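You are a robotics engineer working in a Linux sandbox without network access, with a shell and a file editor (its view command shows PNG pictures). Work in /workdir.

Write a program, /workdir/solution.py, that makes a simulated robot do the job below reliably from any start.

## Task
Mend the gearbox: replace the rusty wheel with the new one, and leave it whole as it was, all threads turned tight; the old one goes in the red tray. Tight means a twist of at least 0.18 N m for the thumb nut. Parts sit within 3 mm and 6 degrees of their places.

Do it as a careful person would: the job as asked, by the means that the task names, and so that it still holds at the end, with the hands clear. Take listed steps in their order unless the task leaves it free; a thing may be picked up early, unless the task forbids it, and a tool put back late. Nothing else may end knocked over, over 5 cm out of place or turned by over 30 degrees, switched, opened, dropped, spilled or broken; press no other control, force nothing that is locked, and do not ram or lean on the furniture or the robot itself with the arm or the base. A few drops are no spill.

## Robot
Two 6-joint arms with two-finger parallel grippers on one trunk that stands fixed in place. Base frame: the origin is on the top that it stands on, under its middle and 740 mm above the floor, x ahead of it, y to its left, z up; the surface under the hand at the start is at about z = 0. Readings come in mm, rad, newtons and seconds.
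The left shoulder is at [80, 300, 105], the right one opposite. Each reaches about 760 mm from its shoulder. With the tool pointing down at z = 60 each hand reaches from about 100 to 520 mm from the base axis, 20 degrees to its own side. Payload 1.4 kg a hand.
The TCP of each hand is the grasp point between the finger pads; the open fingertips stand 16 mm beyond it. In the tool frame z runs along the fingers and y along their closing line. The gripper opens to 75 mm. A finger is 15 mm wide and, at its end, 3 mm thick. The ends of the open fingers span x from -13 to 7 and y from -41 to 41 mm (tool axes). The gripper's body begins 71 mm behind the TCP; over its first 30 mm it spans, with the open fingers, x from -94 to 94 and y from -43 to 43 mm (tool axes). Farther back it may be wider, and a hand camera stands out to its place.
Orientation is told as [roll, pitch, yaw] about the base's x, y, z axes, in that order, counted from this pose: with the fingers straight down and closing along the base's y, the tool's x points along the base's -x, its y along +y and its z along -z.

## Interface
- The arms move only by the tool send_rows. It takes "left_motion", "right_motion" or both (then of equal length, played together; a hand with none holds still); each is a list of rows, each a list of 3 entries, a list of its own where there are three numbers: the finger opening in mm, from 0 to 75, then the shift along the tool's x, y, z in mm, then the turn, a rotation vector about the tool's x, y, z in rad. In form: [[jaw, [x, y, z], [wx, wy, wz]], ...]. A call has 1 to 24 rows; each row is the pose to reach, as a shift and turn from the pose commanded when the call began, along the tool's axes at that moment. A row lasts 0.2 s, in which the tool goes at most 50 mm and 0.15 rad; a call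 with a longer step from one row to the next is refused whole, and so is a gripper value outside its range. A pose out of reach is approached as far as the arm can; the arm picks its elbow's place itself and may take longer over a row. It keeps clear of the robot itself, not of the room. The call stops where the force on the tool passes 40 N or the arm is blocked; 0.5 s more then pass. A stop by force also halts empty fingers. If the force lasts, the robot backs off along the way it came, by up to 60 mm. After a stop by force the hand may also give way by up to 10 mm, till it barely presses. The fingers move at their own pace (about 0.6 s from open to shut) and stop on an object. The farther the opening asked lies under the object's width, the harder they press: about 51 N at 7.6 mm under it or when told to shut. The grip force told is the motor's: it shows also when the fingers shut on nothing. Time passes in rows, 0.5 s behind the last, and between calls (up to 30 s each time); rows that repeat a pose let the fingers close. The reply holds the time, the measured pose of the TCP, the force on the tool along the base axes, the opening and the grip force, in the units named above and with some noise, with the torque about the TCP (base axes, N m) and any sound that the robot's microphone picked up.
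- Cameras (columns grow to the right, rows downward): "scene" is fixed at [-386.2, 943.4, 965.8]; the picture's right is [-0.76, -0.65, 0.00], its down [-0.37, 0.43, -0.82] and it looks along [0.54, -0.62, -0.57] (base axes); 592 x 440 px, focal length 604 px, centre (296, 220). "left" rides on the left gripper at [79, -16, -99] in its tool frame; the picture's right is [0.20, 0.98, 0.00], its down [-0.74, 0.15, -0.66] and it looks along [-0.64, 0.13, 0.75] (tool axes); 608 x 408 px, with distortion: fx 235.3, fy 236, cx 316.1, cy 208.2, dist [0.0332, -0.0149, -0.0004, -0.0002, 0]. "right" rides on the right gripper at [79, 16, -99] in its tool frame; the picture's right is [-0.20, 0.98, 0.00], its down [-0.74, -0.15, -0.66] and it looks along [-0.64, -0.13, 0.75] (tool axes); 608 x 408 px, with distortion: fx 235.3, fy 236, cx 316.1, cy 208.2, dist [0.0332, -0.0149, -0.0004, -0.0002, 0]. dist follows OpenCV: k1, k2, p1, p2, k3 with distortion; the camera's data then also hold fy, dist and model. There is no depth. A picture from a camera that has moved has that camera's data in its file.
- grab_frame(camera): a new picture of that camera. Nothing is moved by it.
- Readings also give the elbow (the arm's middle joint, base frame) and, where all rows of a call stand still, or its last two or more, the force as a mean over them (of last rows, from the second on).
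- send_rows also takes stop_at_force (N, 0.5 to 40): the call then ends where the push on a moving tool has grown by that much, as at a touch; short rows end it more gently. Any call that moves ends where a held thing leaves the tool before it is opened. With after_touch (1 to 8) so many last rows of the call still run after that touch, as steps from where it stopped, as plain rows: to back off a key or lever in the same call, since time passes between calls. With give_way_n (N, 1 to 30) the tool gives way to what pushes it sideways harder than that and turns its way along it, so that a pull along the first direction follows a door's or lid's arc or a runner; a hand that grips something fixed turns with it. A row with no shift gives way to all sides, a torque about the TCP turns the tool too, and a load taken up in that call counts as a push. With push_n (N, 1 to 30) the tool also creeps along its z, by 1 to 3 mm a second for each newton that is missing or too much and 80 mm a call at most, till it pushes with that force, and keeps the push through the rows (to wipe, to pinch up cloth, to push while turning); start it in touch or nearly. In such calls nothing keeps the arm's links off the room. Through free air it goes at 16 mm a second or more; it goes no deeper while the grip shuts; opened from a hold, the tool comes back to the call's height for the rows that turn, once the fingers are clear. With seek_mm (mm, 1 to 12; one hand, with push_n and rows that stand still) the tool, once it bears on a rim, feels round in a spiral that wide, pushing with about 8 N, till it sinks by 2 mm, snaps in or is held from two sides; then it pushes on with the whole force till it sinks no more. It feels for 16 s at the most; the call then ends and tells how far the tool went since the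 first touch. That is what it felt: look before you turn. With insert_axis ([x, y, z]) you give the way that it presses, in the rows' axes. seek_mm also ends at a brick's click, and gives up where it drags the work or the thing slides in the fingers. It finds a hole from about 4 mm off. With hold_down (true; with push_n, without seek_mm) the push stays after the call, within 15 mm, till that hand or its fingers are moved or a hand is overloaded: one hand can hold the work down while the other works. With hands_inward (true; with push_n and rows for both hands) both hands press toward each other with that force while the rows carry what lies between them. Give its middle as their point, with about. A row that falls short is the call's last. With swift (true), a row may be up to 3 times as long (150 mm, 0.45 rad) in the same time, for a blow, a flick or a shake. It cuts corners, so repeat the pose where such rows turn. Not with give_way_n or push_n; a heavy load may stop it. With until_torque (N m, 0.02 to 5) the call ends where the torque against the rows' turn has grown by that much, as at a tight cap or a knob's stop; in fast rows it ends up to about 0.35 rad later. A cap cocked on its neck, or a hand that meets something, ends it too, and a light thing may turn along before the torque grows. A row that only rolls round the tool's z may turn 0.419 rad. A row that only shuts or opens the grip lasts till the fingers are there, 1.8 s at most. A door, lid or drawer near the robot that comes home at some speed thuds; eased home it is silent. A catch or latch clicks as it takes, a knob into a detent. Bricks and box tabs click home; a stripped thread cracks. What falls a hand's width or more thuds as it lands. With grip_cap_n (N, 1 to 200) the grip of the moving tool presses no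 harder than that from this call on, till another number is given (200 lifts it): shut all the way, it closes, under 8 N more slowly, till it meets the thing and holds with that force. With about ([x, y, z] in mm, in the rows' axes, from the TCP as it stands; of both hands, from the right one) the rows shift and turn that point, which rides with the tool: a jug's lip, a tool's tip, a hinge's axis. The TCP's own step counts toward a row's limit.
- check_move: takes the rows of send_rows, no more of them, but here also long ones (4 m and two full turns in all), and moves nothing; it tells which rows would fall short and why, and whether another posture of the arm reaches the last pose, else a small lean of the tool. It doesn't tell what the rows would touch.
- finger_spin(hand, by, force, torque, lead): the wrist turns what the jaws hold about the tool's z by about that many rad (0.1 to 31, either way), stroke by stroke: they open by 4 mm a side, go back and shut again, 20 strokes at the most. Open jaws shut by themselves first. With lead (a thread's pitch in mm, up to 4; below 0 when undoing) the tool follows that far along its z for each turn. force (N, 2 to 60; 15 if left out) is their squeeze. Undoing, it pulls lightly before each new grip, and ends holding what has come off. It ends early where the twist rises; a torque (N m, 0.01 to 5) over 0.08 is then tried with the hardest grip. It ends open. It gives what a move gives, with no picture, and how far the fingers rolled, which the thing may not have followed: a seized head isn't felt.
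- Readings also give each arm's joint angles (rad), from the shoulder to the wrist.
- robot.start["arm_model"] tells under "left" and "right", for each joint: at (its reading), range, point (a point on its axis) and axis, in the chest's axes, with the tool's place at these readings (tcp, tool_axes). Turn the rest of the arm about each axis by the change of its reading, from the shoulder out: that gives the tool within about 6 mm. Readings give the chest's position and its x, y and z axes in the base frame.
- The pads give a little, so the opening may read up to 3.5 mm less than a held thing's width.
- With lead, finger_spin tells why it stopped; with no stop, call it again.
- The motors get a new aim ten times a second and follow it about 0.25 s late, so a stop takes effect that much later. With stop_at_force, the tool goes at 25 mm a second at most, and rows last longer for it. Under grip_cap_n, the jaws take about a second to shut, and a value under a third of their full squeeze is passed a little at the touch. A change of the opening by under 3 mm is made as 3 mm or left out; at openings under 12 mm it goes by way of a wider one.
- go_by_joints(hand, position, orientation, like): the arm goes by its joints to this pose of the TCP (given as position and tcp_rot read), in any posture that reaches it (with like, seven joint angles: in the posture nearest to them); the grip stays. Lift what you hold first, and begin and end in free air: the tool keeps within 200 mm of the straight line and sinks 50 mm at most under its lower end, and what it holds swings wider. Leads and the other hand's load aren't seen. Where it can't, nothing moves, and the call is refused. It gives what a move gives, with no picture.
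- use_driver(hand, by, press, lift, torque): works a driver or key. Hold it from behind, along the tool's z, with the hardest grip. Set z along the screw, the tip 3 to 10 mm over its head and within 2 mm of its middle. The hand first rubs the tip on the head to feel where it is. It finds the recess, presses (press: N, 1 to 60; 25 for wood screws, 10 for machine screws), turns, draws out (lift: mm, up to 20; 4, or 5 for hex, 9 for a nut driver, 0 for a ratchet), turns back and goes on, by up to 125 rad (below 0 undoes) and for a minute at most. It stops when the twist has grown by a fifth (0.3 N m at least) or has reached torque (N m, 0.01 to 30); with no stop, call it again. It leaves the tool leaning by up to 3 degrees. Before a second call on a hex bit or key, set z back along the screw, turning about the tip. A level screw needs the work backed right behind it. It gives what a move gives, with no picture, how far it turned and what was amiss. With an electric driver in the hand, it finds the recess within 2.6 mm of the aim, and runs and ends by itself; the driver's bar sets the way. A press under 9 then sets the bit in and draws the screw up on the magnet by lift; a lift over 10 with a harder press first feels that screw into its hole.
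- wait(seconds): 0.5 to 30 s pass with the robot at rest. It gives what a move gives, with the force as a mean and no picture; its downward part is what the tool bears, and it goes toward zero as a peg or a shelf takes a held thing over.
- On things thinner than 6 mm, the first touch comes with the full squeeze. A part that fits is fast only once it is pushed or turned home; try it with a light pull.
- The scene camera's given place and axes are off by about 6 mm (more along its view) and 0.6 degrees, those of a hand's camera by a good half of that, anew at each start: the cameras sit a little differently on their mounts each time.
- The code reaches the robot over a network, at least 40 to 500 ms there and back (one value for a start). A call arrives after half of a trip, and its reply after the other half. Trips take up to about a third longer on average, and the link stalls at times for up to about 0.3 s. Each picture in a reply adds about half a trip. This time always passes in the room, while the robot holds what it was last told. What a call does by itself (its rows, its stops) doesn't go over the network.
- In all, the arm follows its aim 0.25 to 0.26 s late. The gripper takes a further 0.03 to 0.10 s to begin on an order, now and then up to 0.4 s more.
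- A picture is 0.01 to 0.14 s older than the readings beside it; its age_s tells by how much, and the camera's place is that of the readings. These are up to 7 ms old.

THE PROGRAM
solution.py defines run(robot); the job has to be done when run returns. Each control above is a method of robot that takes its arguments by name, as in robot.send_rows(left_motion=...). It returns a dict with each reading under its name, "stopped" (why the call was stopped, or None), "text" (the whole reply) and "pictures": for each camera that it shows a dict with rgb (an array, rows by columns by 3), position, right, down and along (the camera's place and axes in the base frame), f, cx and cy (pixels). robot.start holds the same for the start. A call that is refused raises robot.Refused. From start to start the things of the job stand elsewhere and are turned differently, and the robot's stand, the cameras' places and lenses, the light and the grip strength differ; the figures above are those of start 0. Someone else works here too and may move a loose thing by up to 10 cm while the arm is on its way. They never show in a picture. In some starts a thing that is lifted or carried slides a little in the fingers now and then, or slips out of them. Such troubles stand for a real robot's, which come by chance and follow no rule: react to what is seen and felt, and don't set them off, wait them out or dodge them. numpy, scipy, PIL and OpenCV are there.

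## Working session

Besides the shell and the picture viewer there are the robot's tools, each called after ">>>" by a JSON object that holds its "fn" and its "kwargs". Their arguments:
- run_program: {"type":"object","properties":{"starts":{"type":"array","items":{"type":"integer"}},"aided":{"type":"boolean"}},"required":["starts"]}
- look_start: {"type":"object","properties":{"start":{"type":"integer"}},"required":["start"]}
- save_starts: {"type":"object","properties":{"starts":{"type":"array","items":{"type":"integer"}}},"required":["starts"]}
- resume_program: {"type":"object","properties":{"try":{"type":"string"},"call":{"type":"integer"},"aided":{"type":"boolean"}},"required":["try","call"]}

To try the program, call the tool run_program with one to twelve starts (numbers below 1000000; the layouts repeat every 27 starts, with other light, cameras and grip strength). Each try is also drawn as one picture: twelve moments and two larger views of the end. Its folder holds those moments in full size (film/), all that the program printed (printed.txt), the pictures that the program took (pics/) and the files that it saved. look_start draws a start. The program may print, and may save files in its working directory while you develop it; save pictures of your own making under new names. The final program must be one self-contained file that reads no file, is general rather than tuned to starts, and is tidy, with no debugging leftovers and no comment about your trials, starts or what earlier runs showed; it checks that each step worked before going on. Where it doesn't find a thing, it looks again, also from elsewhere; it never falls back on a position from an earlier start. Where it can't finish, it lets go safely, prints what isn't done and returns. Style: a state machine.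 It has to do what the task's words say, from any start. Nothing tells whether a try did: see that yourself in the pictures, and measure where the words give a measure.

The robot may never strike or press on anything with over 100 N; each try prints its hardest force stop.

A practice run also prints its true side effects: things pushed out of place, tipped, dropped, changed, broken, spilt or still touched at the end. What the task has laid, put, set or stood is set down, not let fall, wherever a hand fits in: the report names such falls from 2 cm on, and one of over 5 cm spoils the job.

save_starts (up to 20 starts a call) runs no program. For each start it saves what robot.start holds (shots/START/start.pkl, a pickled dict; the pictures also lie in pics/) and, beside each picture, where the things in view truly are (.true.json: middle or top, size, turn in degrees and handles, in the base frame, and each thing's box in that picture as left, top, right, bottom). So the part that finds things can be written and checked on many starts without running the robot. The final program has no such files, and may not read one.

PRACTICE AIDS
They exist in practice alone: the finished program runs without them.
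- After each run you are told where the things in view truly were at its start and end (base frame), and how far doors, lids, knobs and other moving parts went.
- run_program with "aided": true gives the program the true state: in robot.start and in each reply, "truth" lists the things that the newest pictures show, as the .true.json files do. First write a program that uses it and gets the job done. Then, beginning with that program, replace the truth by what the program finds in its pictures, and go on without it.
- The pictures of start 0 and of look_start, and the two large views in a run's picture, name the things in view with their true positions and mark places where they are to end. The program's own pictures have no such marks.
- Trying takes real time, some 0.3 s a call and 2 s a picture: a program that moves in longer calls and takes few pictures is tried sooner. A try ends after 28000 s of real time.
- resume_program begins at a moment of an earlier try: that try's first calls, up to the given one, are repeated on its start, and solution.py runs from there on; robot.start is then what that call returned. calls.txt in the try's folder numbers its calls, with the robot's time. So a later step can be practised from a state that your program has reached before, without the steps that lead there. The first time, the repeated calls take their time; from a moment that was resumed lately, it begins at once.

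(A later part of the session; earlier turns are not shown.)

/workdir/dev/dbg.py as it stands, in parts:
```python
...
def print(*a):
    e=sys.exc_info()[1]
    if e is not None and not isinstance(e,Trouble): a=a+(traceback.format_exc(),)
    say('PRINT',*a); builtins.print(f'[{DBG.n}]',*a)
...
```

>>> {"fn": "run_program", "kwargs": {"starts": [148,149,150,151,152,153,154,155,156,157,158,159]}}

```text
start 148: the program ran to its end; ended at 1248 s after 592 calls; force stops 0; side effects: none; picture: runs/046_start148/film.png
truly, at the start (base frame, mm): gearbox housing middle [304.0, -162.0, 29.0], turned -104.0 degrees; new wheel middle [437.0, 33.0, 17.0], turned 91.0 degrees; gear cover middle [260.0, -151.0, 53.0], turned -104.0 degrees; thumb nut middle [286.0, -81.0, 55.0], turned -104.0 degrees; thumb nut middle [250.0, -225.0, 55.0], turned -104.0 degrees; crank middle [311.0, -186.0, 76.0], turned -89.0 degrees; rusty wheel middle [273.0, -132.0, 45.0], turned -104.0 degrees; scrap top [400.0, -442.0, 4.0], turned -74.0 degrees; red tray middle [400.0, -442.0, 16.0], turned -74.0 degrees; green parts tray middle [397.0, 142.0, 6.0], turned -85.0 degrees; opener leaflet middle [601.0, 212.0, 133.0], turned -88.0 degrees; yellow t-shirt middle [568.0, -133.0, 38.0], its own corners (two of the hem, then the upper outer ends) [[653.0, -144.0, 2.0], [563.0, -160.0, 2.0], [550.0, -33.0, 1.0], [625.0, -208.0, 2.0]], the middle of its top edge [479.0, -73.0, 1.0], 17% lying open
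truly, at the end (base frame, mm): gearbox housing middle [304.0, -162.0, 29.0], turned -104.0 degrees; new wheel middle [273.0, -133.0, 45.0], turned 166.0 degrees; gear cover middle [260.0, -150.0, 53.0], turned -104.0 degrees; thumb nut middle [286.0, -81.0, 55.0], turned 81.0 degrees; thumb nut middle [250.0, -225.0, 55.0], turned -155.0 degrees; crank middle [311.0, -186.0, 76.0], turned -88.0 degrees; rusty wheel middle [406.0, -432.0, 21.0], turned 152.0 degrees; scrap top [400.0, -442.0, 4.0], turned -74.0 degrees; red tray middle [400.0, -442.0, 16.0], turned -74.0 degrees; green parts tray middle [397.0, 142.0, 6.0], turned -85.0 degrees; yellow t-shirt middle [568.0, -133.0, 38.0], its own corners (two of the hem, then the upper outer ends) [[653.0, -144.0, 2.0], [563.0, -160.0, 2.0], [550.0, -33.0, 1.0], [625.0, -208.0, 2.0]], the middle of its top edge [479.0, -73.0, 1.0], 17% lying open; opener leaflet middle [601.0, 212.0, 133.0], turned -88.0 degrees
The gearbox is mended.

start 149: the program ran to its end; ended at 1225 s after 598 calls; force stops 0; side effects: none; picture: runs/046_start149/film.png
truly, at the start (base frame, mm): gearbox housing middle [329.0, 12.0, 29.0], turned -90.0 degrees; new wheel middle [214.0, 344.0, 17.0], turned 120.0 degrees; gear cover middle [283.0, 13.0, 53.0], turned -90.0 degrees; thumb nut middle [291.0, -62.0, 55.0], turned -90.0 degrees; crank middle [341.0, -10.0, 76.0], turned -75.0 degrees; rusty wheel middle [292.0, 34.0, 45.0], turned -90.0 degrees; scrap top [428.0, -235.0, 4.0], turned -68.0 degrees; green parts tray middle [356.0, 241.0, 6.0], turned -102.0 degrees; red tray middle [428.0, -235.0, 16.0], turned -68.0 degrees; opener leaflet middle [582.0, 307.0, 133.0], turned -88.0 degrees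; yellow t-shirt middle [568.0, -33.0, 38.0], its own corners (two of the hem, then the upper outer ends) [[653.0, -44.0, 2.0], [563.0, -60.0, 2.0], [550.0, 67.0, 1.0], [625.0, -108.0, 2.0]], the middle of its top edge [479.0, 27.0, 1.0], 17% lying open
truly, at the end (base frame, mm): gearbox housing middle [329.0, 12.0, 29.0], turned -90.0 degrees; new wheel middle [292.0, 33.0, 45.0], turned 30.0 degrees; gear cover middle [283.0, 12.0, 53.0], turned -91.0 degrees; thumb nut middle [292.0, 86.0, 55.0], turned 95.0 degrees; thumb nut middle [291.0, -62.0, 55.0], turned -21.0 degrees; crank middle [341.0, -8.0, 76.0], turned -74.0 degrees; rusty wheel middle [429.0, -235.0, 21.0], turned -27.0 degrees; scrap top [428.0, -235.0, 4.0], turned -68.0 degrees; green parts tray middle [356.0, 241.0, 6.0], turned -102.0 degrees; red tray middle [428.0, -235.0, 16.0], turned -68.0 degrees; opener leaflet middle [582.0, 307.0, 133.0], turned -88.0 degrees
The gearbox is mended.

start 150: the program ran to its end; ended at 1235 s after 638 calls; force stops 0; side effects: none; picture: runs/046_start150/film.png
truly, at the start (base frame, mm): gearbox housing middle [245.0, 35.0, 29.0], turned -84.0 degrees; new wheel middle [397.0, 247.0, 27.0], turned -57.0 degrees; gear cover middle [199.0, 30.0, 53.0], turned -84.0 degrees; thumb nut middle [199.0, 104.0, 55.0], turned -84.0 degrees; thumb nut middle [216.0, -43.0, 55.0], turned -84.0 degrees; crank middle [259.0, 14.0, 76.0], turned -69.0 degrees; rusty wheel middle [205.0, 52.0, 45.0], turned -84.0 degrees; scrap top [440.0, -199.0, 4.0], turned -75.0 degrees; green parts tray middle [368.0, 260.0, 6.0], turned -93.0 degrees; red tray middle [440.0, -199.0, 16.0], turned -75.0 degrees; opener leaflet middle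 [574.0, 382.0, 133.0], turned -84.0 degrees; yellow t-shirt middle [568.0, -33.0, 38.0], its own corners (two of the hem, then the upper outer ends) [[653.0, -44.0, 2.0], [563.0, -60.0, 2.0], [550.0, 67.0, 1.0], [625.0, -108.0, 2.0]], the middle of its top edge [479.0, 27.0, 1.0], 17% lying open
truly, at the end (base frame, mm): gearbox housing middle [245.0, 35.0, 29.0], turned -84.0 degrees; new wheel middle [205.0, 52.0, 45.0], turned 8.0 degrees; gear cover middle [200.0, 29.0, 53.0], turned -84.0 degrees; thumb nut middle [199.0, 104.0, 55.0], turned 40.0 degrees; thumb nut middle [216.0, -43.0, 55.0], turned 117.0 degrees; crank middle [260.0, 13.0, 76.0], turned -70.0 degrees; rusty wheel middle [437.0, -204.0, 21.0], turned -30.0 degrees; scrap top [440.0, -199.0, 4.0], turned -75.0 degrees; green parts tray middle [368.0, 260.0, 6.0], turned -93.0 degrees; red tray middle [440.0, -199.0, 16.0], turned -75.0 degrees; opener leaflet middle [574.0, 382.0, 133.0], turned -84.0 degrees
The gearbox is mended.

start 151: the program ran to its end; ended at 1187 s after 606 calls; force stops 0; side effects: none; picture: runs/046_start151/film.png
truly, at the start (base frame, mm): gearbox housing middle [204.0, -16.0, 29.0], turned -75.0 degrees; new wheel middle [182.0, 191.0, 17.0], turned 105.0 degrees; gear cover middle [160.0, -27.0, 53.0], turned -75.0 degrees; thumb nut middle [149.0, 46.0, 55.0], turned -75.0 degrees; thumb nut middle [186.0, -97.0, 55.0], turned -75.0 degrees; crank middle [221.0, -34.0, 76.0], turned -60.0 degrees; rusty wheel middle [162.0, -5.0, 45.0], turned -75.0 degrees; scrap top [297.0, -274.0, 4.0], turned -111.0 degrees; green parts tray middle [317.0, 326.0, 6.0], turned -118.0 degrees; red tray middle [297.0, -274.0, 16.0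], turned -111.0 degrees; opener leaflet middle [537.0, 372.0, 133.0], turned -83.0 degrees; yellow t-shirt middle [518.0, 17.0, 38.0], its own corners (two of the hem, then the upper outer ends) [[603.0, 6.0, 2.0], [513.0, -10.0, 2.0], [500.0, 117.0, 1.0], [575.0, -58.0, 2.0]], the middle of its top edge [429.0, 77.0, 1.0], 17% lying open; grey parts tray middle [505.0, 463.0, -275.0], turned -90.0 degrees
truly, at the end (base frame, mm): gearbox housing middle [204.0, -16.0, 29.0], turned -75.0 degrees; new wheel middle [163.0, -5.0, 45.0], turned 75.0 degrees; gear cover middle [160.0, -28.0, 53.0], turned -75.0 degrees; thumb nut middle [149.0, 46.0, 55.0], turned 66.0 degrees; thumb nut middle [186.0, -97.0, 55.0], turned -72.0 degrees; crank middle [221.0, -33.0, 76.0], turned -60.0 degrees; rusty wheel middle [295.0, -279.0, 21.0], turned -121.0 degrees; scrap top [297.0, -274.0, 4.0], turned -111.0 degrees; green parts tray middle [317.0, 326.0, 6.0], turned -118.0 degrees; red tray middle [297.0, -274.0, 16.0], turned -111.0 degrees; opener leaflet middle [537.0, 372.0, 133.0], turned -83.0 degrees; glass crate middle [170.0, 463.0, -261.0], turned -90.0 degrees
The gearbox is mended.

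start 152: the program ran to its end; ended at 1237 s after 659 calls; force stops 0; side effects: none; picture: runs/046_start152/film.png
truly, at the start (base frame, mm): gearbox housing middle [285.0, -34.0, 29.0], turned -101.0 degrees; new wheel middle [271.0, 340.0, 17.0], turned -64.0 degrees; gear cover middle [240.0, -26.0, 53.0], turned -101.0 degrees; thumb nut middle [262.0, 46.0, 55.0], turned -101.0 degrees; thumb nut middle [235.0, -100.0, 55.0], turned -101.0 degrees; crank middle [293.0, -58.0, 76.0], turned -86.0 degrees; rusty wheel middle [252.0, -6.0, 45.0], turned -101.0 degrees; scrap top [425.0, -309.0, 4.0], turned -93.0 degrees; red tray middle [425.0, -309.0, 16.0], turned -93.0 degrees; green parts tray middle [371.0, 261.0, 6.0], turned -109.0 degrees; opener leaflet middle [590.0, 370.0, 133.0], turned -93.0 degrees; yellow t-shirt middle [568.0, -33.0, 38.0], its own corners (two of the hem, then the upper outer ends) [[653.0, -44.0, 2.0], [563.0, -60.0, 2.0], [550.0, 67.0, 1.0], [625.0, -108.0, 2.0]], the middle of its top edge [479.0, 27.0, 1.0], 17% lying open
truly, at the end (base frame, mm): gearbox housing middle [285.0, -34.0, 29.0], turned -101.0 degrees; brass gear middle [244.0, -48.0, 46.0], turned -86.0 degrees; new wheel middle [252.0, -7.0, 45.0], turned -101.0 degrees; gear cover middle [241.0, -27.0, 53.0], turned -101.0 degrees; thumb nut middle [262.0, 46.0, 55.0], turned -151.0 degrees; thumb nut middle [235.0, -100.0, 55.0], turned 81.0 degrees; crank middle [293.0, -58.0, 76.0], turned -85.0 degrees; rusty wheel middle [422.0, -301.0, 21.0], turned 152.0 degrees; scrap top [425.0, -309.0, 4.0], turned -93.0 degrees; red tray middle [425.0, -309.0, 16.0], turned -93.0 degrees; green parts tray middle [371.0, 261.0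, 6.0], turned -109.0 degrees; opener leaflet middle [590.0, 370.0, 133.0], turned -93.0 degrees
Trouble with 'put the cover back': the cover has slipped out.
The gearbox is mended.

start 153: the program ran to its end; ended at 1228 s after 636 calls; force stops 0; side effects: none; picture: runs/046_start153/film.png
truly, at the start (base frame, mm): gearbox housing middle [234.0, 66.0, 29.0], turned -53.0 degrees; new wheel middle [343.0, 475.0, 17.0], turned -31.0 degrees; gear cover middle [198.0, 39.0, 53.0], turned -53.0 degrees; thumb nut middle [159.0, 102.0, 55.0], turned -53.0 degrees; thumb nut middle [249.0, -15.0, 55.0], turned -53.0 degrees; crank middle [257.0, 56.0, 76.0], turned -38.0 degrees; rusty wheel middle [191.0, 60.0, 45.0], turned -53.0 degrees; scrap top [368.0, -231.0, 4.0], turned -113.0 degrees; red tray middle [368.0, -231.0, 16.0], turned -113.0 degrees; green parts tray middle [295.0, 338.0, 6.0], turned -113.0 degrees; opener leaflet middle [526.0, 434.0, 133.0], turned -91.0 degrees; yellow t-shirt middle [518.0, 67.0, 38.0], its own corners (two of the hem, then the upper outer ends) [[603.0, 56.0, 2.0], [513.0, 40.0, 2.0], [500.0, 167.0, 1.0], [575.0, -8.0, 2.0]], the middle of its top edge [429.0, 127.0, 1.0], 17% lying open
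truly, at the end (base frame, mm): gearbox housing middle [234.0, 66.0, 29.0], turned -52.0 degrees; new wheel middle [191.0, 61.0, 45.0], turned -52.0 degrees; gear cover middle [197.0, 39.0, 53.0], turned -52.0 degrees; thumb nut middle [159.0, 102.0, 55.0], turned -144.0 degrees; thumb nut middle [249.0, -15.0, 55.0], turned 18.0 degrees; crank middle [256.0, 57.0, 76.0], turned -36.0 degrees; rusty wheel middle [368.0, -230.0, 21.0], turned -90.0 degrees; scrap top [368.0, -231.0, 4.0], turned -113.0 degrees; green parts tray middle [295.0, 338.0, 6.0], turned -113.0 degrees; red tray middle [368.0, -231.0, 16.0], turned -113.0 degrees; opener leaflet middle [526.0, 434.0, 133.0], turned -91.0 degrees; yellow t-shirt middle [518.0, 67.0, 38.0], its own corners (two of the hem, then the upper outer ends) [[603.0, 56.0, 2.0], [513.0, 40.0, 2.0], [500.0, 167.0, 1.0], [575.0, -8.0, 2.0]], the middle of its top edge [429.0, 127.0, 1.0], 17% lying open
The gearbox is mended.

start 154: the program ran to its end; ended at 1144 s after 604 calls; force stops 0; side effects: none; picture: runs/046_start154/film.png
truly, at the start (base frame, mm): gearbox housing middle [261.0, -49.0, 29.0], turned -86.0 degrees; gear cover middle [216.0, -52.0, 53.0], turned -86.0 degrees; thumb nut middle [219.0, 22.0, 55.0], turned -86.0 degrees; thumb nut middle [229.0, -126.0, 55.0], turned -86.0 degrees; crank middle [275.0, -71.0, 76.0], turned -71.0 degrees; rusty wheel middle [223.0, -31.0, 45.0], turned -86.0 degrees; scrap top [278.0, -348.0, 4.0], turned -115.0 degrees; opener leaflet middle [536.0, 317.0, 133.0], turned -96.0 degrees; green parts tray middle [294.0, 290.0, 6.0], turned -94.0 degrees; red tray middle [278.0, -348.0, 16.0], turned -115.0 degrees; yellow t-shirt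 middle [518.0, -33.0, 38.0], its own corners (two of the hem, then the upper outer ends) [[603.0, -44.0, 2.0], [513.0, -60.0, 2.0], [500.0, 67.0, 1.0], [575.0, -108.0, 2.0]], the middle of its top edge [429.0, 27.0, 1.0], 17% lying open; grey parts tray middle [505.0, 413.0, -275.0], turned -90.0 degrees
truly, at the end (base frame, mm): gearbox housing middle [261.0, -49.0, 29.0], turned -86.0 degrees; new wheel middle [223.0, -31.0, 45.0], turned -26.0 degrees; gear cover middle [216.0, -52.0, 53.0], turned -87.0 degrees; thumb nut middle [219.0, 22.0, 55.0], turned 169.0 degrees; thumb nut middle [229.0, -126.0, 55.0], turned -30.0 degrees; crank middle [275.0, -70.0, 76.0], turned -70.0 degrees; rusty wheel middle [277.0, -346.0, 21.0], turned -119.0 degrees; scrap top [277.0, -348.0, 4.0], turned -115.0 degrees; red tray middle [277.0, -348.0, 16.0], turned -115.0 degrees; green parts tray middle [294.0, 290.0, 6.0], turned -94.0 degrees; opener leaflet middle [536.0, 317.0, 133.0], turned -96.0 degrees; yellow t-shirt middle [518.0, -33.0, 38.0], its own corners (two of the hem, then the upper outer ends) [[603.0, -44.0, 2.0], [513.0, -60.0, 2.0], [500.0, 67.0, 1.0], [575.0, -108.0, 2.0]], the middle of its top edge [429.0, 27.0, 1.0], 17% lying open
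The gearbox is mended.

start 155: the program ran to its end; ended at 1293 s after 719 calls; force stops 0; side effects: none; picture: runs/046_start155/film.png
truly, at the start (base frame, mm): gearbox housing middle [262.0, -58.0, 29.0], turned -64.0 degrees; new wheel middle [395.0, 263.0, 25.0], turned -124.0 degrees; gear cover middle [221.0, -78.0, 53.0], turned -64.0 degrees; thumb nut middle [196.0, -8.0, 55.0], turned -64.0 degrees; thumb nut middle [261.0, -141.0, 55.0], turned -64.0 degrees; crank middle [283.0, -73.0, 76.0], turned -49.0 degrees; rusty wheel middle [219.0, -56.0, 45.0], turned -64.0 degrees; scrap top [434.0, -319.0, 4.0], turned -65.0 degrees; red tray middle [434.0, -319.0, 16.0], turned -65.0 degrees; green parts tray middle [363.0, 244.0, 6.0], turned -113.0 degrees; opener leaflet middle [587.0, 317.0, 133.0], turned -92.0 degrees; yellow t-shirt middle [568.0, -33.0, 38.0], its own corners (two of the hem, then the upper outer ends) [[653.0, -44.0, 2.0], [563.0, -60.0, 2.0], [550.0, 67.0, 1.0], [625.0, -108.0, 2.0]], the middle of its top edge [479.0, 27.0, 1.0], 17% lying open; grey parts tray middle [555.0, 413.0, -275.0], turned -90.0 degrees
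truly, at the end (base frame, mm): gearbox housing middle [262.0, -58.0, 29.0], turned -64.0 degrees; brass gear middle [238.0, -94.0, 46.0], turned -49.0 degrees; new wheel middle [219.0, -56.0, 45.0], turned -34.0 degrees; thumb nut middle [196.0, -8.0, 55.0], turned -9.0 degrees; thumb nut middle [261.0, -141.0, 55.0], turned 45.0 degrees; crank middle [283.0, -73.0, 76.0], turned -49.0 degrees; rusty wheel middle [432.0, -309.0, 21.0], turned -178.0 degrees; scrap top [434.0, -319.0, 4.0], turned -65.0 degrees; red tray middle [434.0, -319.0, 16.0], turned -65.0 degrees; green parts tray middle [363.0, 244.0, 6.0], turned -113.0 degrees; opener leaflet middle [587.0, 317.0, 133.0], turned -92.0 degrees
Trouble with 'put the cover back': the cover doesn't sit in its place.
The gearbox is mended.

start 156: the program ran to its end; ended at 1377 s after 647 calls; force stops 0; side effects: none; picture: runs/046_start156/film.png
truly, at the start (base frame, mm): gearbox housing middle [278.0, 37.0, 29.0], turned -94.0 degrees; new wheel middle [234.0, 393.0, 17.0], turned -92.0 degrees; gear cover middle [233.0, 40.0, 53.0], turned -94.0 degrees; thumb nut middle [246.0, 113.0, 55.0], turned -94.0 degrees; thumb nut middle [236.0, -35.0, 55.0], turned -94.0 degrees; crank middle [289.0, 14.0, 76.0], turned -79.0 degrees; rusty wheel middle [242.0, 60.0, 45.0], turned -94.0 degrees; scrap top [389.0, -195.0, 4.0], turned -71.0 degrees; green parts tray middle [355.0, 365.0, 6.0], turned -66.0 degrees; red tray middle [389.0, -195.0, 16.0], turned -71.0 degrees; opener leaflet middle [602.0, 418.0, 133.0], turned -93.0 degrees; yellow t-shirt middle [568.0, 67.0, 38.0], its own corners (two of the hem, then the upper outer ends) [[653.0, 56.0, 2.0], [563.0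, 40.0, 2.0], [550.0, 167.0, 1.0], [625.0, -8.0, 2.0]], the middle of its top edge [479.0, 127.0, 1.0], 17% lying open
truly, at the end (base frame, mm): gearbox housing middle [278.0, 37.0, 29.0], turned -94.0 degrees; new wheel middle [243.0, 60.0, 45.0], turned -150.0 degrees; gear cover middle [234.0, 39.0, 53.0], turned -94.0 degrees; thumb nut middle [246.0, 113.0, 55.0], turned -157.0 degrees; thumb nut middle [236.0, -35.0, 55.0], turned -32.0 degrees; crank middle [289.0, 13.0, 76.0], turned -80.0 degrees; rusty wheel middle [383.0, -191.0, 21.0], turned -59.0 degrees; scrap top [389.0, -195.0, 4.0], turned -71.0 degrees; green parts tray middle [355.0, 365.0, 6.0], turned -66.0 degrees; red tray middle [389.0, -195.0, 16.0], turned -71.0 degrees; opener leaflet middle [602.0, 418.0, 133.0], turned -93.0 degrees
The gearbox is mended.

start 157: the program ran to its end; ended at 1605 s after 718 calls; force stops 0; side effects: none; picture: runs/046_start157/film.png
truly, at the start (base frame, mm): gearbox housing middle [249.0, -30.0, 29.0], turned -114.0 degrees; new wheel middle [394.0, 279.0, 25.0], turned -58.0 degrees; gear cover middle [207.0, -12.0, 53.0], turned -114.0 degrees; thumb nut middle [244.0, 53.0, 55.0], turned -114.0 degrees; thumb nut middle [185.0, -83.0, 55.0], turned -114.0 degrees; crank middle [251.0, -55.0, 76.0], turned -99.0 degrees; rusty wheel middle [223.0, 4.0, 45.0], turned -114.0 degrees; scrap top [387.0, -295.0, 4.0], turned -60.0 degrees; red tray middle [387.0, -295.0, 16.0], turned -60.0 degrees; green parts tray middle [372.0, 255.0, 6.0], turned -77.0 degrees; opener leaflet middle [586.0, 350.0, 133.0], turned -94.0 degrees; yellow t-shirt middle [568.0, -33.0, 38.0], its own corners (two of the hem, then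 the upper outer ends) [[653.0, -44.0, 2.0], [563.0, -60.0, 2.0], [550.0, 67.0, 1.0], [625.0, -108.0, 2.0]], the middle of its top edge [479.0, 27.0, 1.0], 17% lying open
truly, at the end (base frame, mm): gearbox housing middle [249.0, -30.0, 29.0], turned -114.0 degrees; brass gear middle [206.0, -34.0, 46.0], turned -99.0 degrees; new wheel middle [223.0, 4.0, 45.0], turned -24.0 degrees; gear cover middle [207.0, -12.0, 53.0], turned -114.0 degrees; thumb nut middle [244.0, 52.0, 55.0], turned -19.0 degrees; thumb nut middle [185.0, -83.0, 55.0], turned 46.0 degrees; crank middle [251.0, -54.0, 76.0], turned -98.0 degrees; rusty wheel middle [386.0, -295.0, 21.0], turned 151.0 degrees; scrap top [387.0, -295.0, 4.0], turned -60.0 degrees; red tray middle [387.0, -295.0, 16.0], turned -60.0 degrees; green parts tray middle [372.0, 255.0, 6.0], turned -77.0 degrees; opener leaflet middle [586.0, 350.0, 133.0], turned -94.0 degrees
Trouble with 'put in the new wheel': the new wheel has slipped out.
The gearbox is mended.

start 158: the program ran to its end; ended at 1253 s after 595 calls; force stops 0; side effects: none; picture: runs/046_start158/film.png
truly, at the start (base frame, mm): gearbox housing middle [222.0, -105.0, 29.0], turned -85.0 degrees; new wheel middle [281.0, 171.0, 25.0], turned -173.0 degrees; gear cover middle [177.0, -109.0, 53.0], turned -85.0 degrees; thumb nut middle [178.0, -34.0, 55.0], turned -85.0 degrees; thumb nut middle [192.0, -182.0, 55.0], turned -85.0 degrees; crank middle [237.0, -126.0, 76.0], turned -70.0 degrees; rusty wheel middle [183.0, -87.0, 45.0], turned -85.0 degrees; scrap top [330.0, -398.0, 4.0], turned -66.0 degrees; red tray middle [330.0, -398.0, 16.0], turned -66.0 degrees; opener leaflet middle [545.0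, 194.0, 133.0], turned -90.0 degrees; yellow t-shirt middle [517.0, -133.0, 38.0], its own corners (two of the hem, then the upper outer ends) [[603.0, -144.0, 2.0], [513.0, -161.0, 2.0], [500.0, -33.0, 1.0], [575.0, -208.0, 2.0]], the middle of its top edge [429.0, -73.0, 1.0], 17% lying open; green parts tray middle [295.0, 134.0, 6.0], turned -97.0 degrees
truly, at the end (base frame, mm): gearbox housing middle [223.0, -105.0, 29.0], turned -85.0 degrees; brass gear middle [187.0, -129.0, 46.0], turned -70.0 degrees; new wheel middle [183.0, -87.0, 45.0], turned -145.0 degrees; gear cover middle [177.0, -110.0, 53.0], turned -85.0 degrees; thumb nut middle [179.0, -35.0, 55.0], turned -140.0 degrees; thumb nut middle [192.0, -182.0, 55.0], turned 178.0 degrees; crank middle [237.0, -125.0, 76.0], turned -69.0 degrees; rusty wheel middle [334.0, -394.0, 21.0], turned -148.0 degrees; scrap top [330.0, -398.0, 4.0], turned -66.0 degrees; red tray middle [330.0, -398.0, 16.0], turned -66.0 degrees; green parts tray middle [295.0, 134.0, 6.0], turned -97.0 degrees; opener leaflet middle [545.0, 194.0, 133.0], turned -90.0 degrees; yellow t-shirt middle [517.0, -133.0, 38.0], its own corners (two of the hem, then the upper outer ends) [[603.0, -144.0, 2.0], [513.0, -161.0, 2.0], [500.0, -33.0, 1.0], [575.0, -208.0, 2.0]], the middle of its top edge [429.0, -73.0, 1.0], 17% lying open
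Trouble with 'take off the cover': the cover has slipped out.
The gearbox is mended.

start 159: the program ran to its end; ended at 1483 s after 657 calls; force stops 0; side effects: none; picture: runs/046_start159/film.png
truly, at the start (base frame, mm): gearbox housing middle [248.0, 20.0, 29.0], turned -64.0 degrees; new wheel middle [304.0, 351.0, 25.0], turned -119.0 degrees; gear cover middle [207.0, 0.0, 53.0], turned -64.0 degrees; thumb nut middle [182.0, 70.0, 55.0], turned -64.0 degrees; thumb nut middle [247.0, -63.0, 55.0], turned -64.0 degrees; crank middle [269.0, 6.0, 76.0], turned -49.0 degrees; rusty wheel middle [205.0, 23.0, 45.0], turned -64.0 degrees; scrap top [291.0, -256.0, 4.0], turned -114.0 degrees; green parts tray middle [304.0, 351.0, 6.0], turned -119.0 degrees; red tray middle [291.0, -256.0, 16.0], turned -114.0 degrees; opener leaflet middle [551.0, 374.0, 133.0], turned -93.0 degrees; yellow t-shirt middle [518.0, 17.0, 38.0], its own corners (two of the hem, then the upper outer ends) [[603.0, 6.0, 2.0], [513.0, -10.0, 2.0], [500.0, 117.0, 1.0], [575.0, -58.0, 2.0]], the middle of its top edge [429.0, 77.0, 1.0], 17% lying open
truly, at the end (base frame, mm): gearbox housing middle [248.0, 20.0, 29.0], turned -64.0 degrees; new wheel middle [205.0, 22.0, 45.0], turned -125.0 degrees; gear cover middle [207.0, -1.0, 53.0], turned -64.0 degrees; thumb nut middle [182.0, 70.0, 55.0], turned -126.0 degrees; thumb nut middle [247.0, -63.0, 55.0], turned 30.0 degrees; crank middle [268.0, 7.0, 76.0], turned -47.0 degrees; rusty wheel middle [289.0, -255.0, 21.0], turned -90.0 degrees; scrap top [291.0, -256.0, 4.0], turned -114.0 degrees; green parts tray middle [304.0, 351.0, 6.0], turned -119.0 degrees; red tray middle [291.0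, -256.0, 16.0], turned -114.0 degrees; opener leaflet middle [551.0, 374.0, 133.0], turned -93.0 degrees
The gearbox is mended.
```

View /workdir/runs/046_start155/film.png

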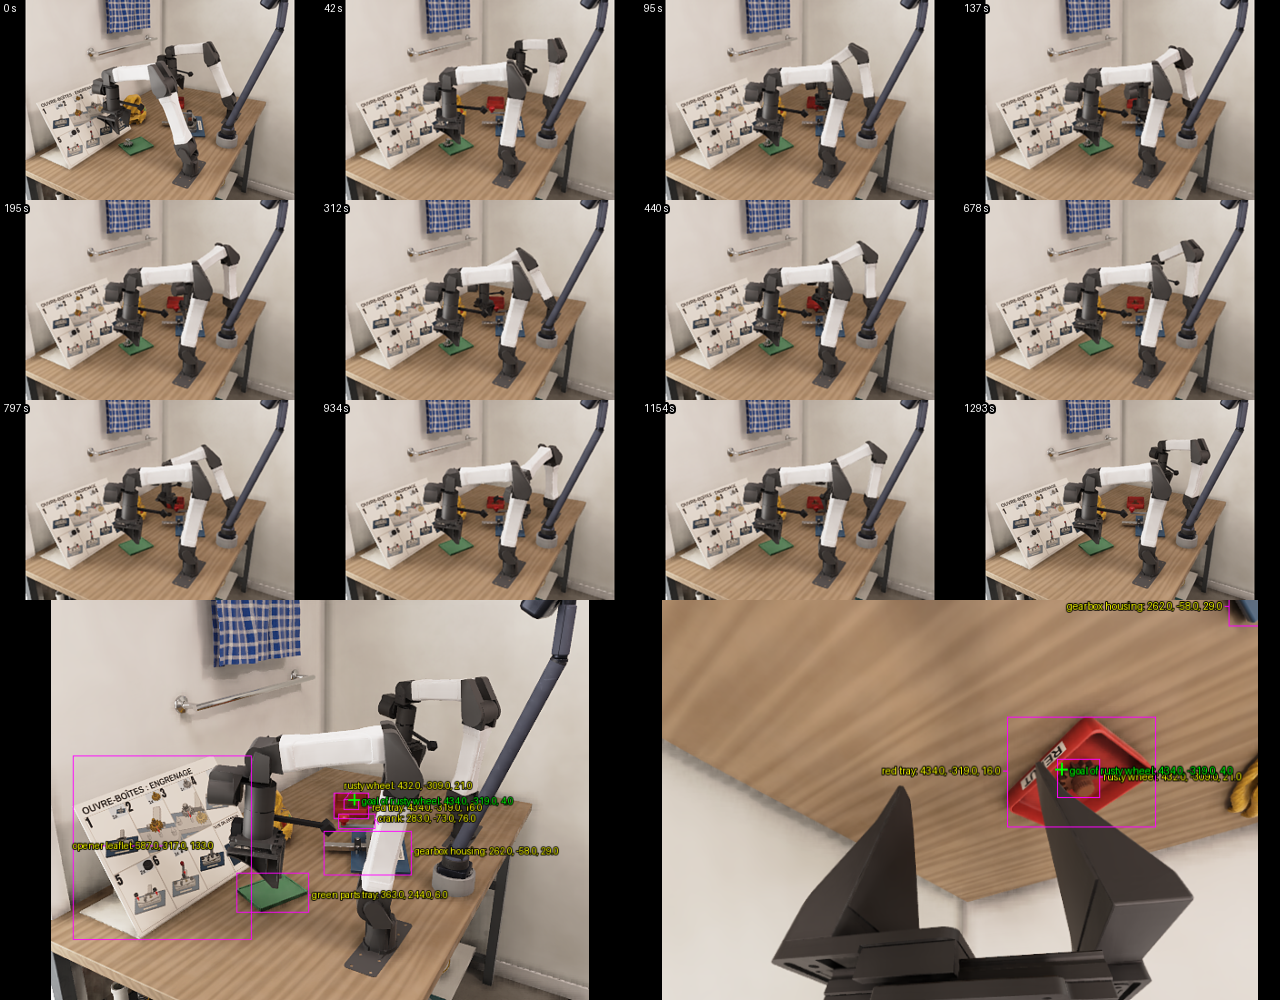

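```bash
cd /workdir && python3 - <<'E'
from PIL import Image, ImageDraw
import glob
im=Image.new('RGB',(4*480,3*322))
for i,s in enumerate(range(148,160)):
    f=sorted(glob.glob(f'runs/046_start{s}/pics/*_[lr]*.png'))[-1]
    p=Image.open(f).convert('RGB').resize((480,322),Image.LANCZOS)
    ImageDraw.Draw(p).text((5,305),f'{s} {f.split("/")[-1]}',fill=(255,255,0)); im.paste(p,(i%4*480,i//4*322))
im.save('/tmp/ends.png')
E
ls runs/046_start155/pics | grep png | tr '\n' ' '
```

```text
000_left.png 000_right.png 000_scene.png 001_right.png 005_right.png 007_right.png 010_right.png 012_right.png 015_right.png 016_left.png 020_left.png 022_left.png 025_left.png 027_left.png 030_left.png 032_right.png 035_right.png 037_left.png 040_left.png 044_right.png 048_right.png 059_right.png 065_right.png 067_right.png 072_right.png 082_right.png 085_right.png 088_right.png 096_right.png 178_right.png 188_right.png 190_right.png 192_right.png 195_right.png 268_right.png 277_right.png 279_right.png 282_right.png 286_right.png 288_right.png 292_right.png 301_right.png 303_right.png 306_right.png 316_right.png 321_right.png 324_right.png 329_right.png 337_right.png 339_left.png 341_left.png 347_left.png 349_left.png 351_left.png 355_left.png 357_left.png 367_left.png 376_left.png 383_left.png 385_left.png 394_left.png 404_left.png 405_left.png 410_right.png 413_right.png 418_right.png 420_right.png 424_right.png 430_right.png 440_right.png 443_right.png 445_right.png 447_right.png 449_right.png 452_right.png 459_right.png 461_right.png 465_right.png 475_right.png 485_right.png 493_right.png 502_right.png 504_right.png 516_right.png 519_right.png 523_right.png 528_right.png 532_right.png 534_right.png 538_right.png 547_right.png 615_right.png 618_right.png 620_right.png 623_right.png 625_right.png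 629_right.png 639_right.png 714_right.png 717_right.png 720_right.png 728_right.png 730_right.png 732_right.png 735_right.png 739_right.png 746_right.png 763_right.png 765_right.png 767_right.png 769_right.png 772_right.png 774_right.png 775_right.png 776_right.png 777_right.png 778_right.png 
```

View /tmp/ends.png

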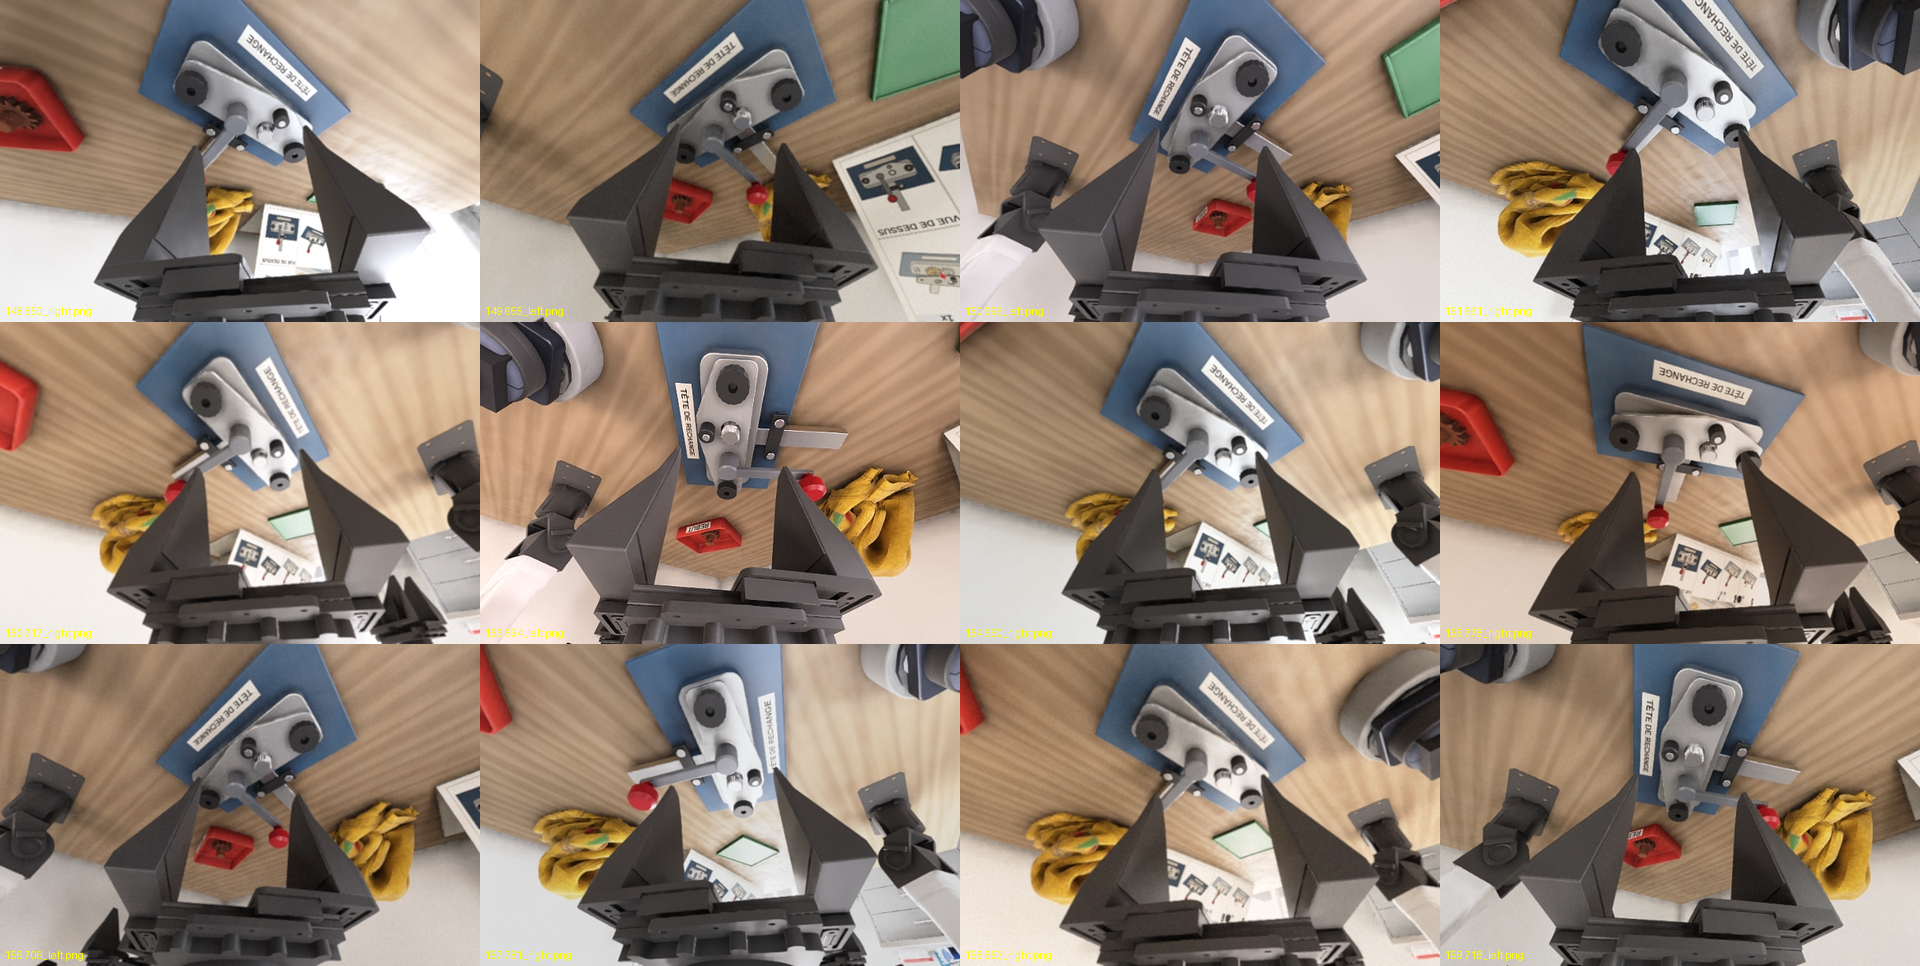

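```bash
cd /workdir && python3 - <<'E'
from PIL import Image, ImageDraw
names='430 440 443 445 447 449 452 459 461 493 502 504'.split()
im=Image.new('RGB',(4*480,3*330))
for i,n in enumerate(names):
    p=Image.open(f'runs/046_start155/pics/{n}_right.png').convert('RGB').crop((110,20,530,308)).resize((480,330),Image.LANCZOS)
    ImageDraw.Draw(p).text((5,312),n,fill=(255,255,0)); im.paste(p,(i%4*480,i//4*330))
im.save('/tmp/c155.png')
E
python3 - <<'E'
import glob,re,numpy as np
rows=[]
for f in sorted(glob.glob('/workdir/runs/0[34][0-9]_*/log.txt')):
    L=open(f).read().split('\n'); on=False
    for l in L+['[0 0s] > end']:
        if '> screw_down' in l: on=True; tw=[]; fin=None; continue
        if on and '< twirl' in l:
            tw.append((float(re.search(r'Mz=(\S+)',l).group(1)),float(re.search(r'jaw=(\S+)',l).group(1))))
        elif on and '< tighten' in l: fin=float(re.search(r'= \(\S+, (\S+)\)',l).group(1))
        elif on and (' > ' in l or '< sits' in l):
            on=False; free=[m for m,j in tw if j<31][:3]
            if fin is not None and free: rows.append((fin,np.median(free),f[14:-8]))
a=np.array([r[:2] for r in rows]); print(len(a),'final',a[:,0].min(),np.median(a[:,0]),a[:,0].max(),'free',a[:,1].min(),np.median(a[:,1]),a[:,1].max(),'margin min',(a[:,0]-a[:,1]).min())
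print(sorted(rows,key=lambda r:r[0]-r[1])[:5])
E
```

```text
32 final 0.46 0.52 0.74 free 0.0 0.08 0.11 margin min 0.36
[(0.46, np.float64(0.1), '041_start128'), (0.48, np.float64(0.1), '030_start5'), (0.46, np.float64(0.07), '035_start119'), (0.49, np.float64(0.1), '035_start122'), (0.5, np.float64(0.11), '041_start4')]
```

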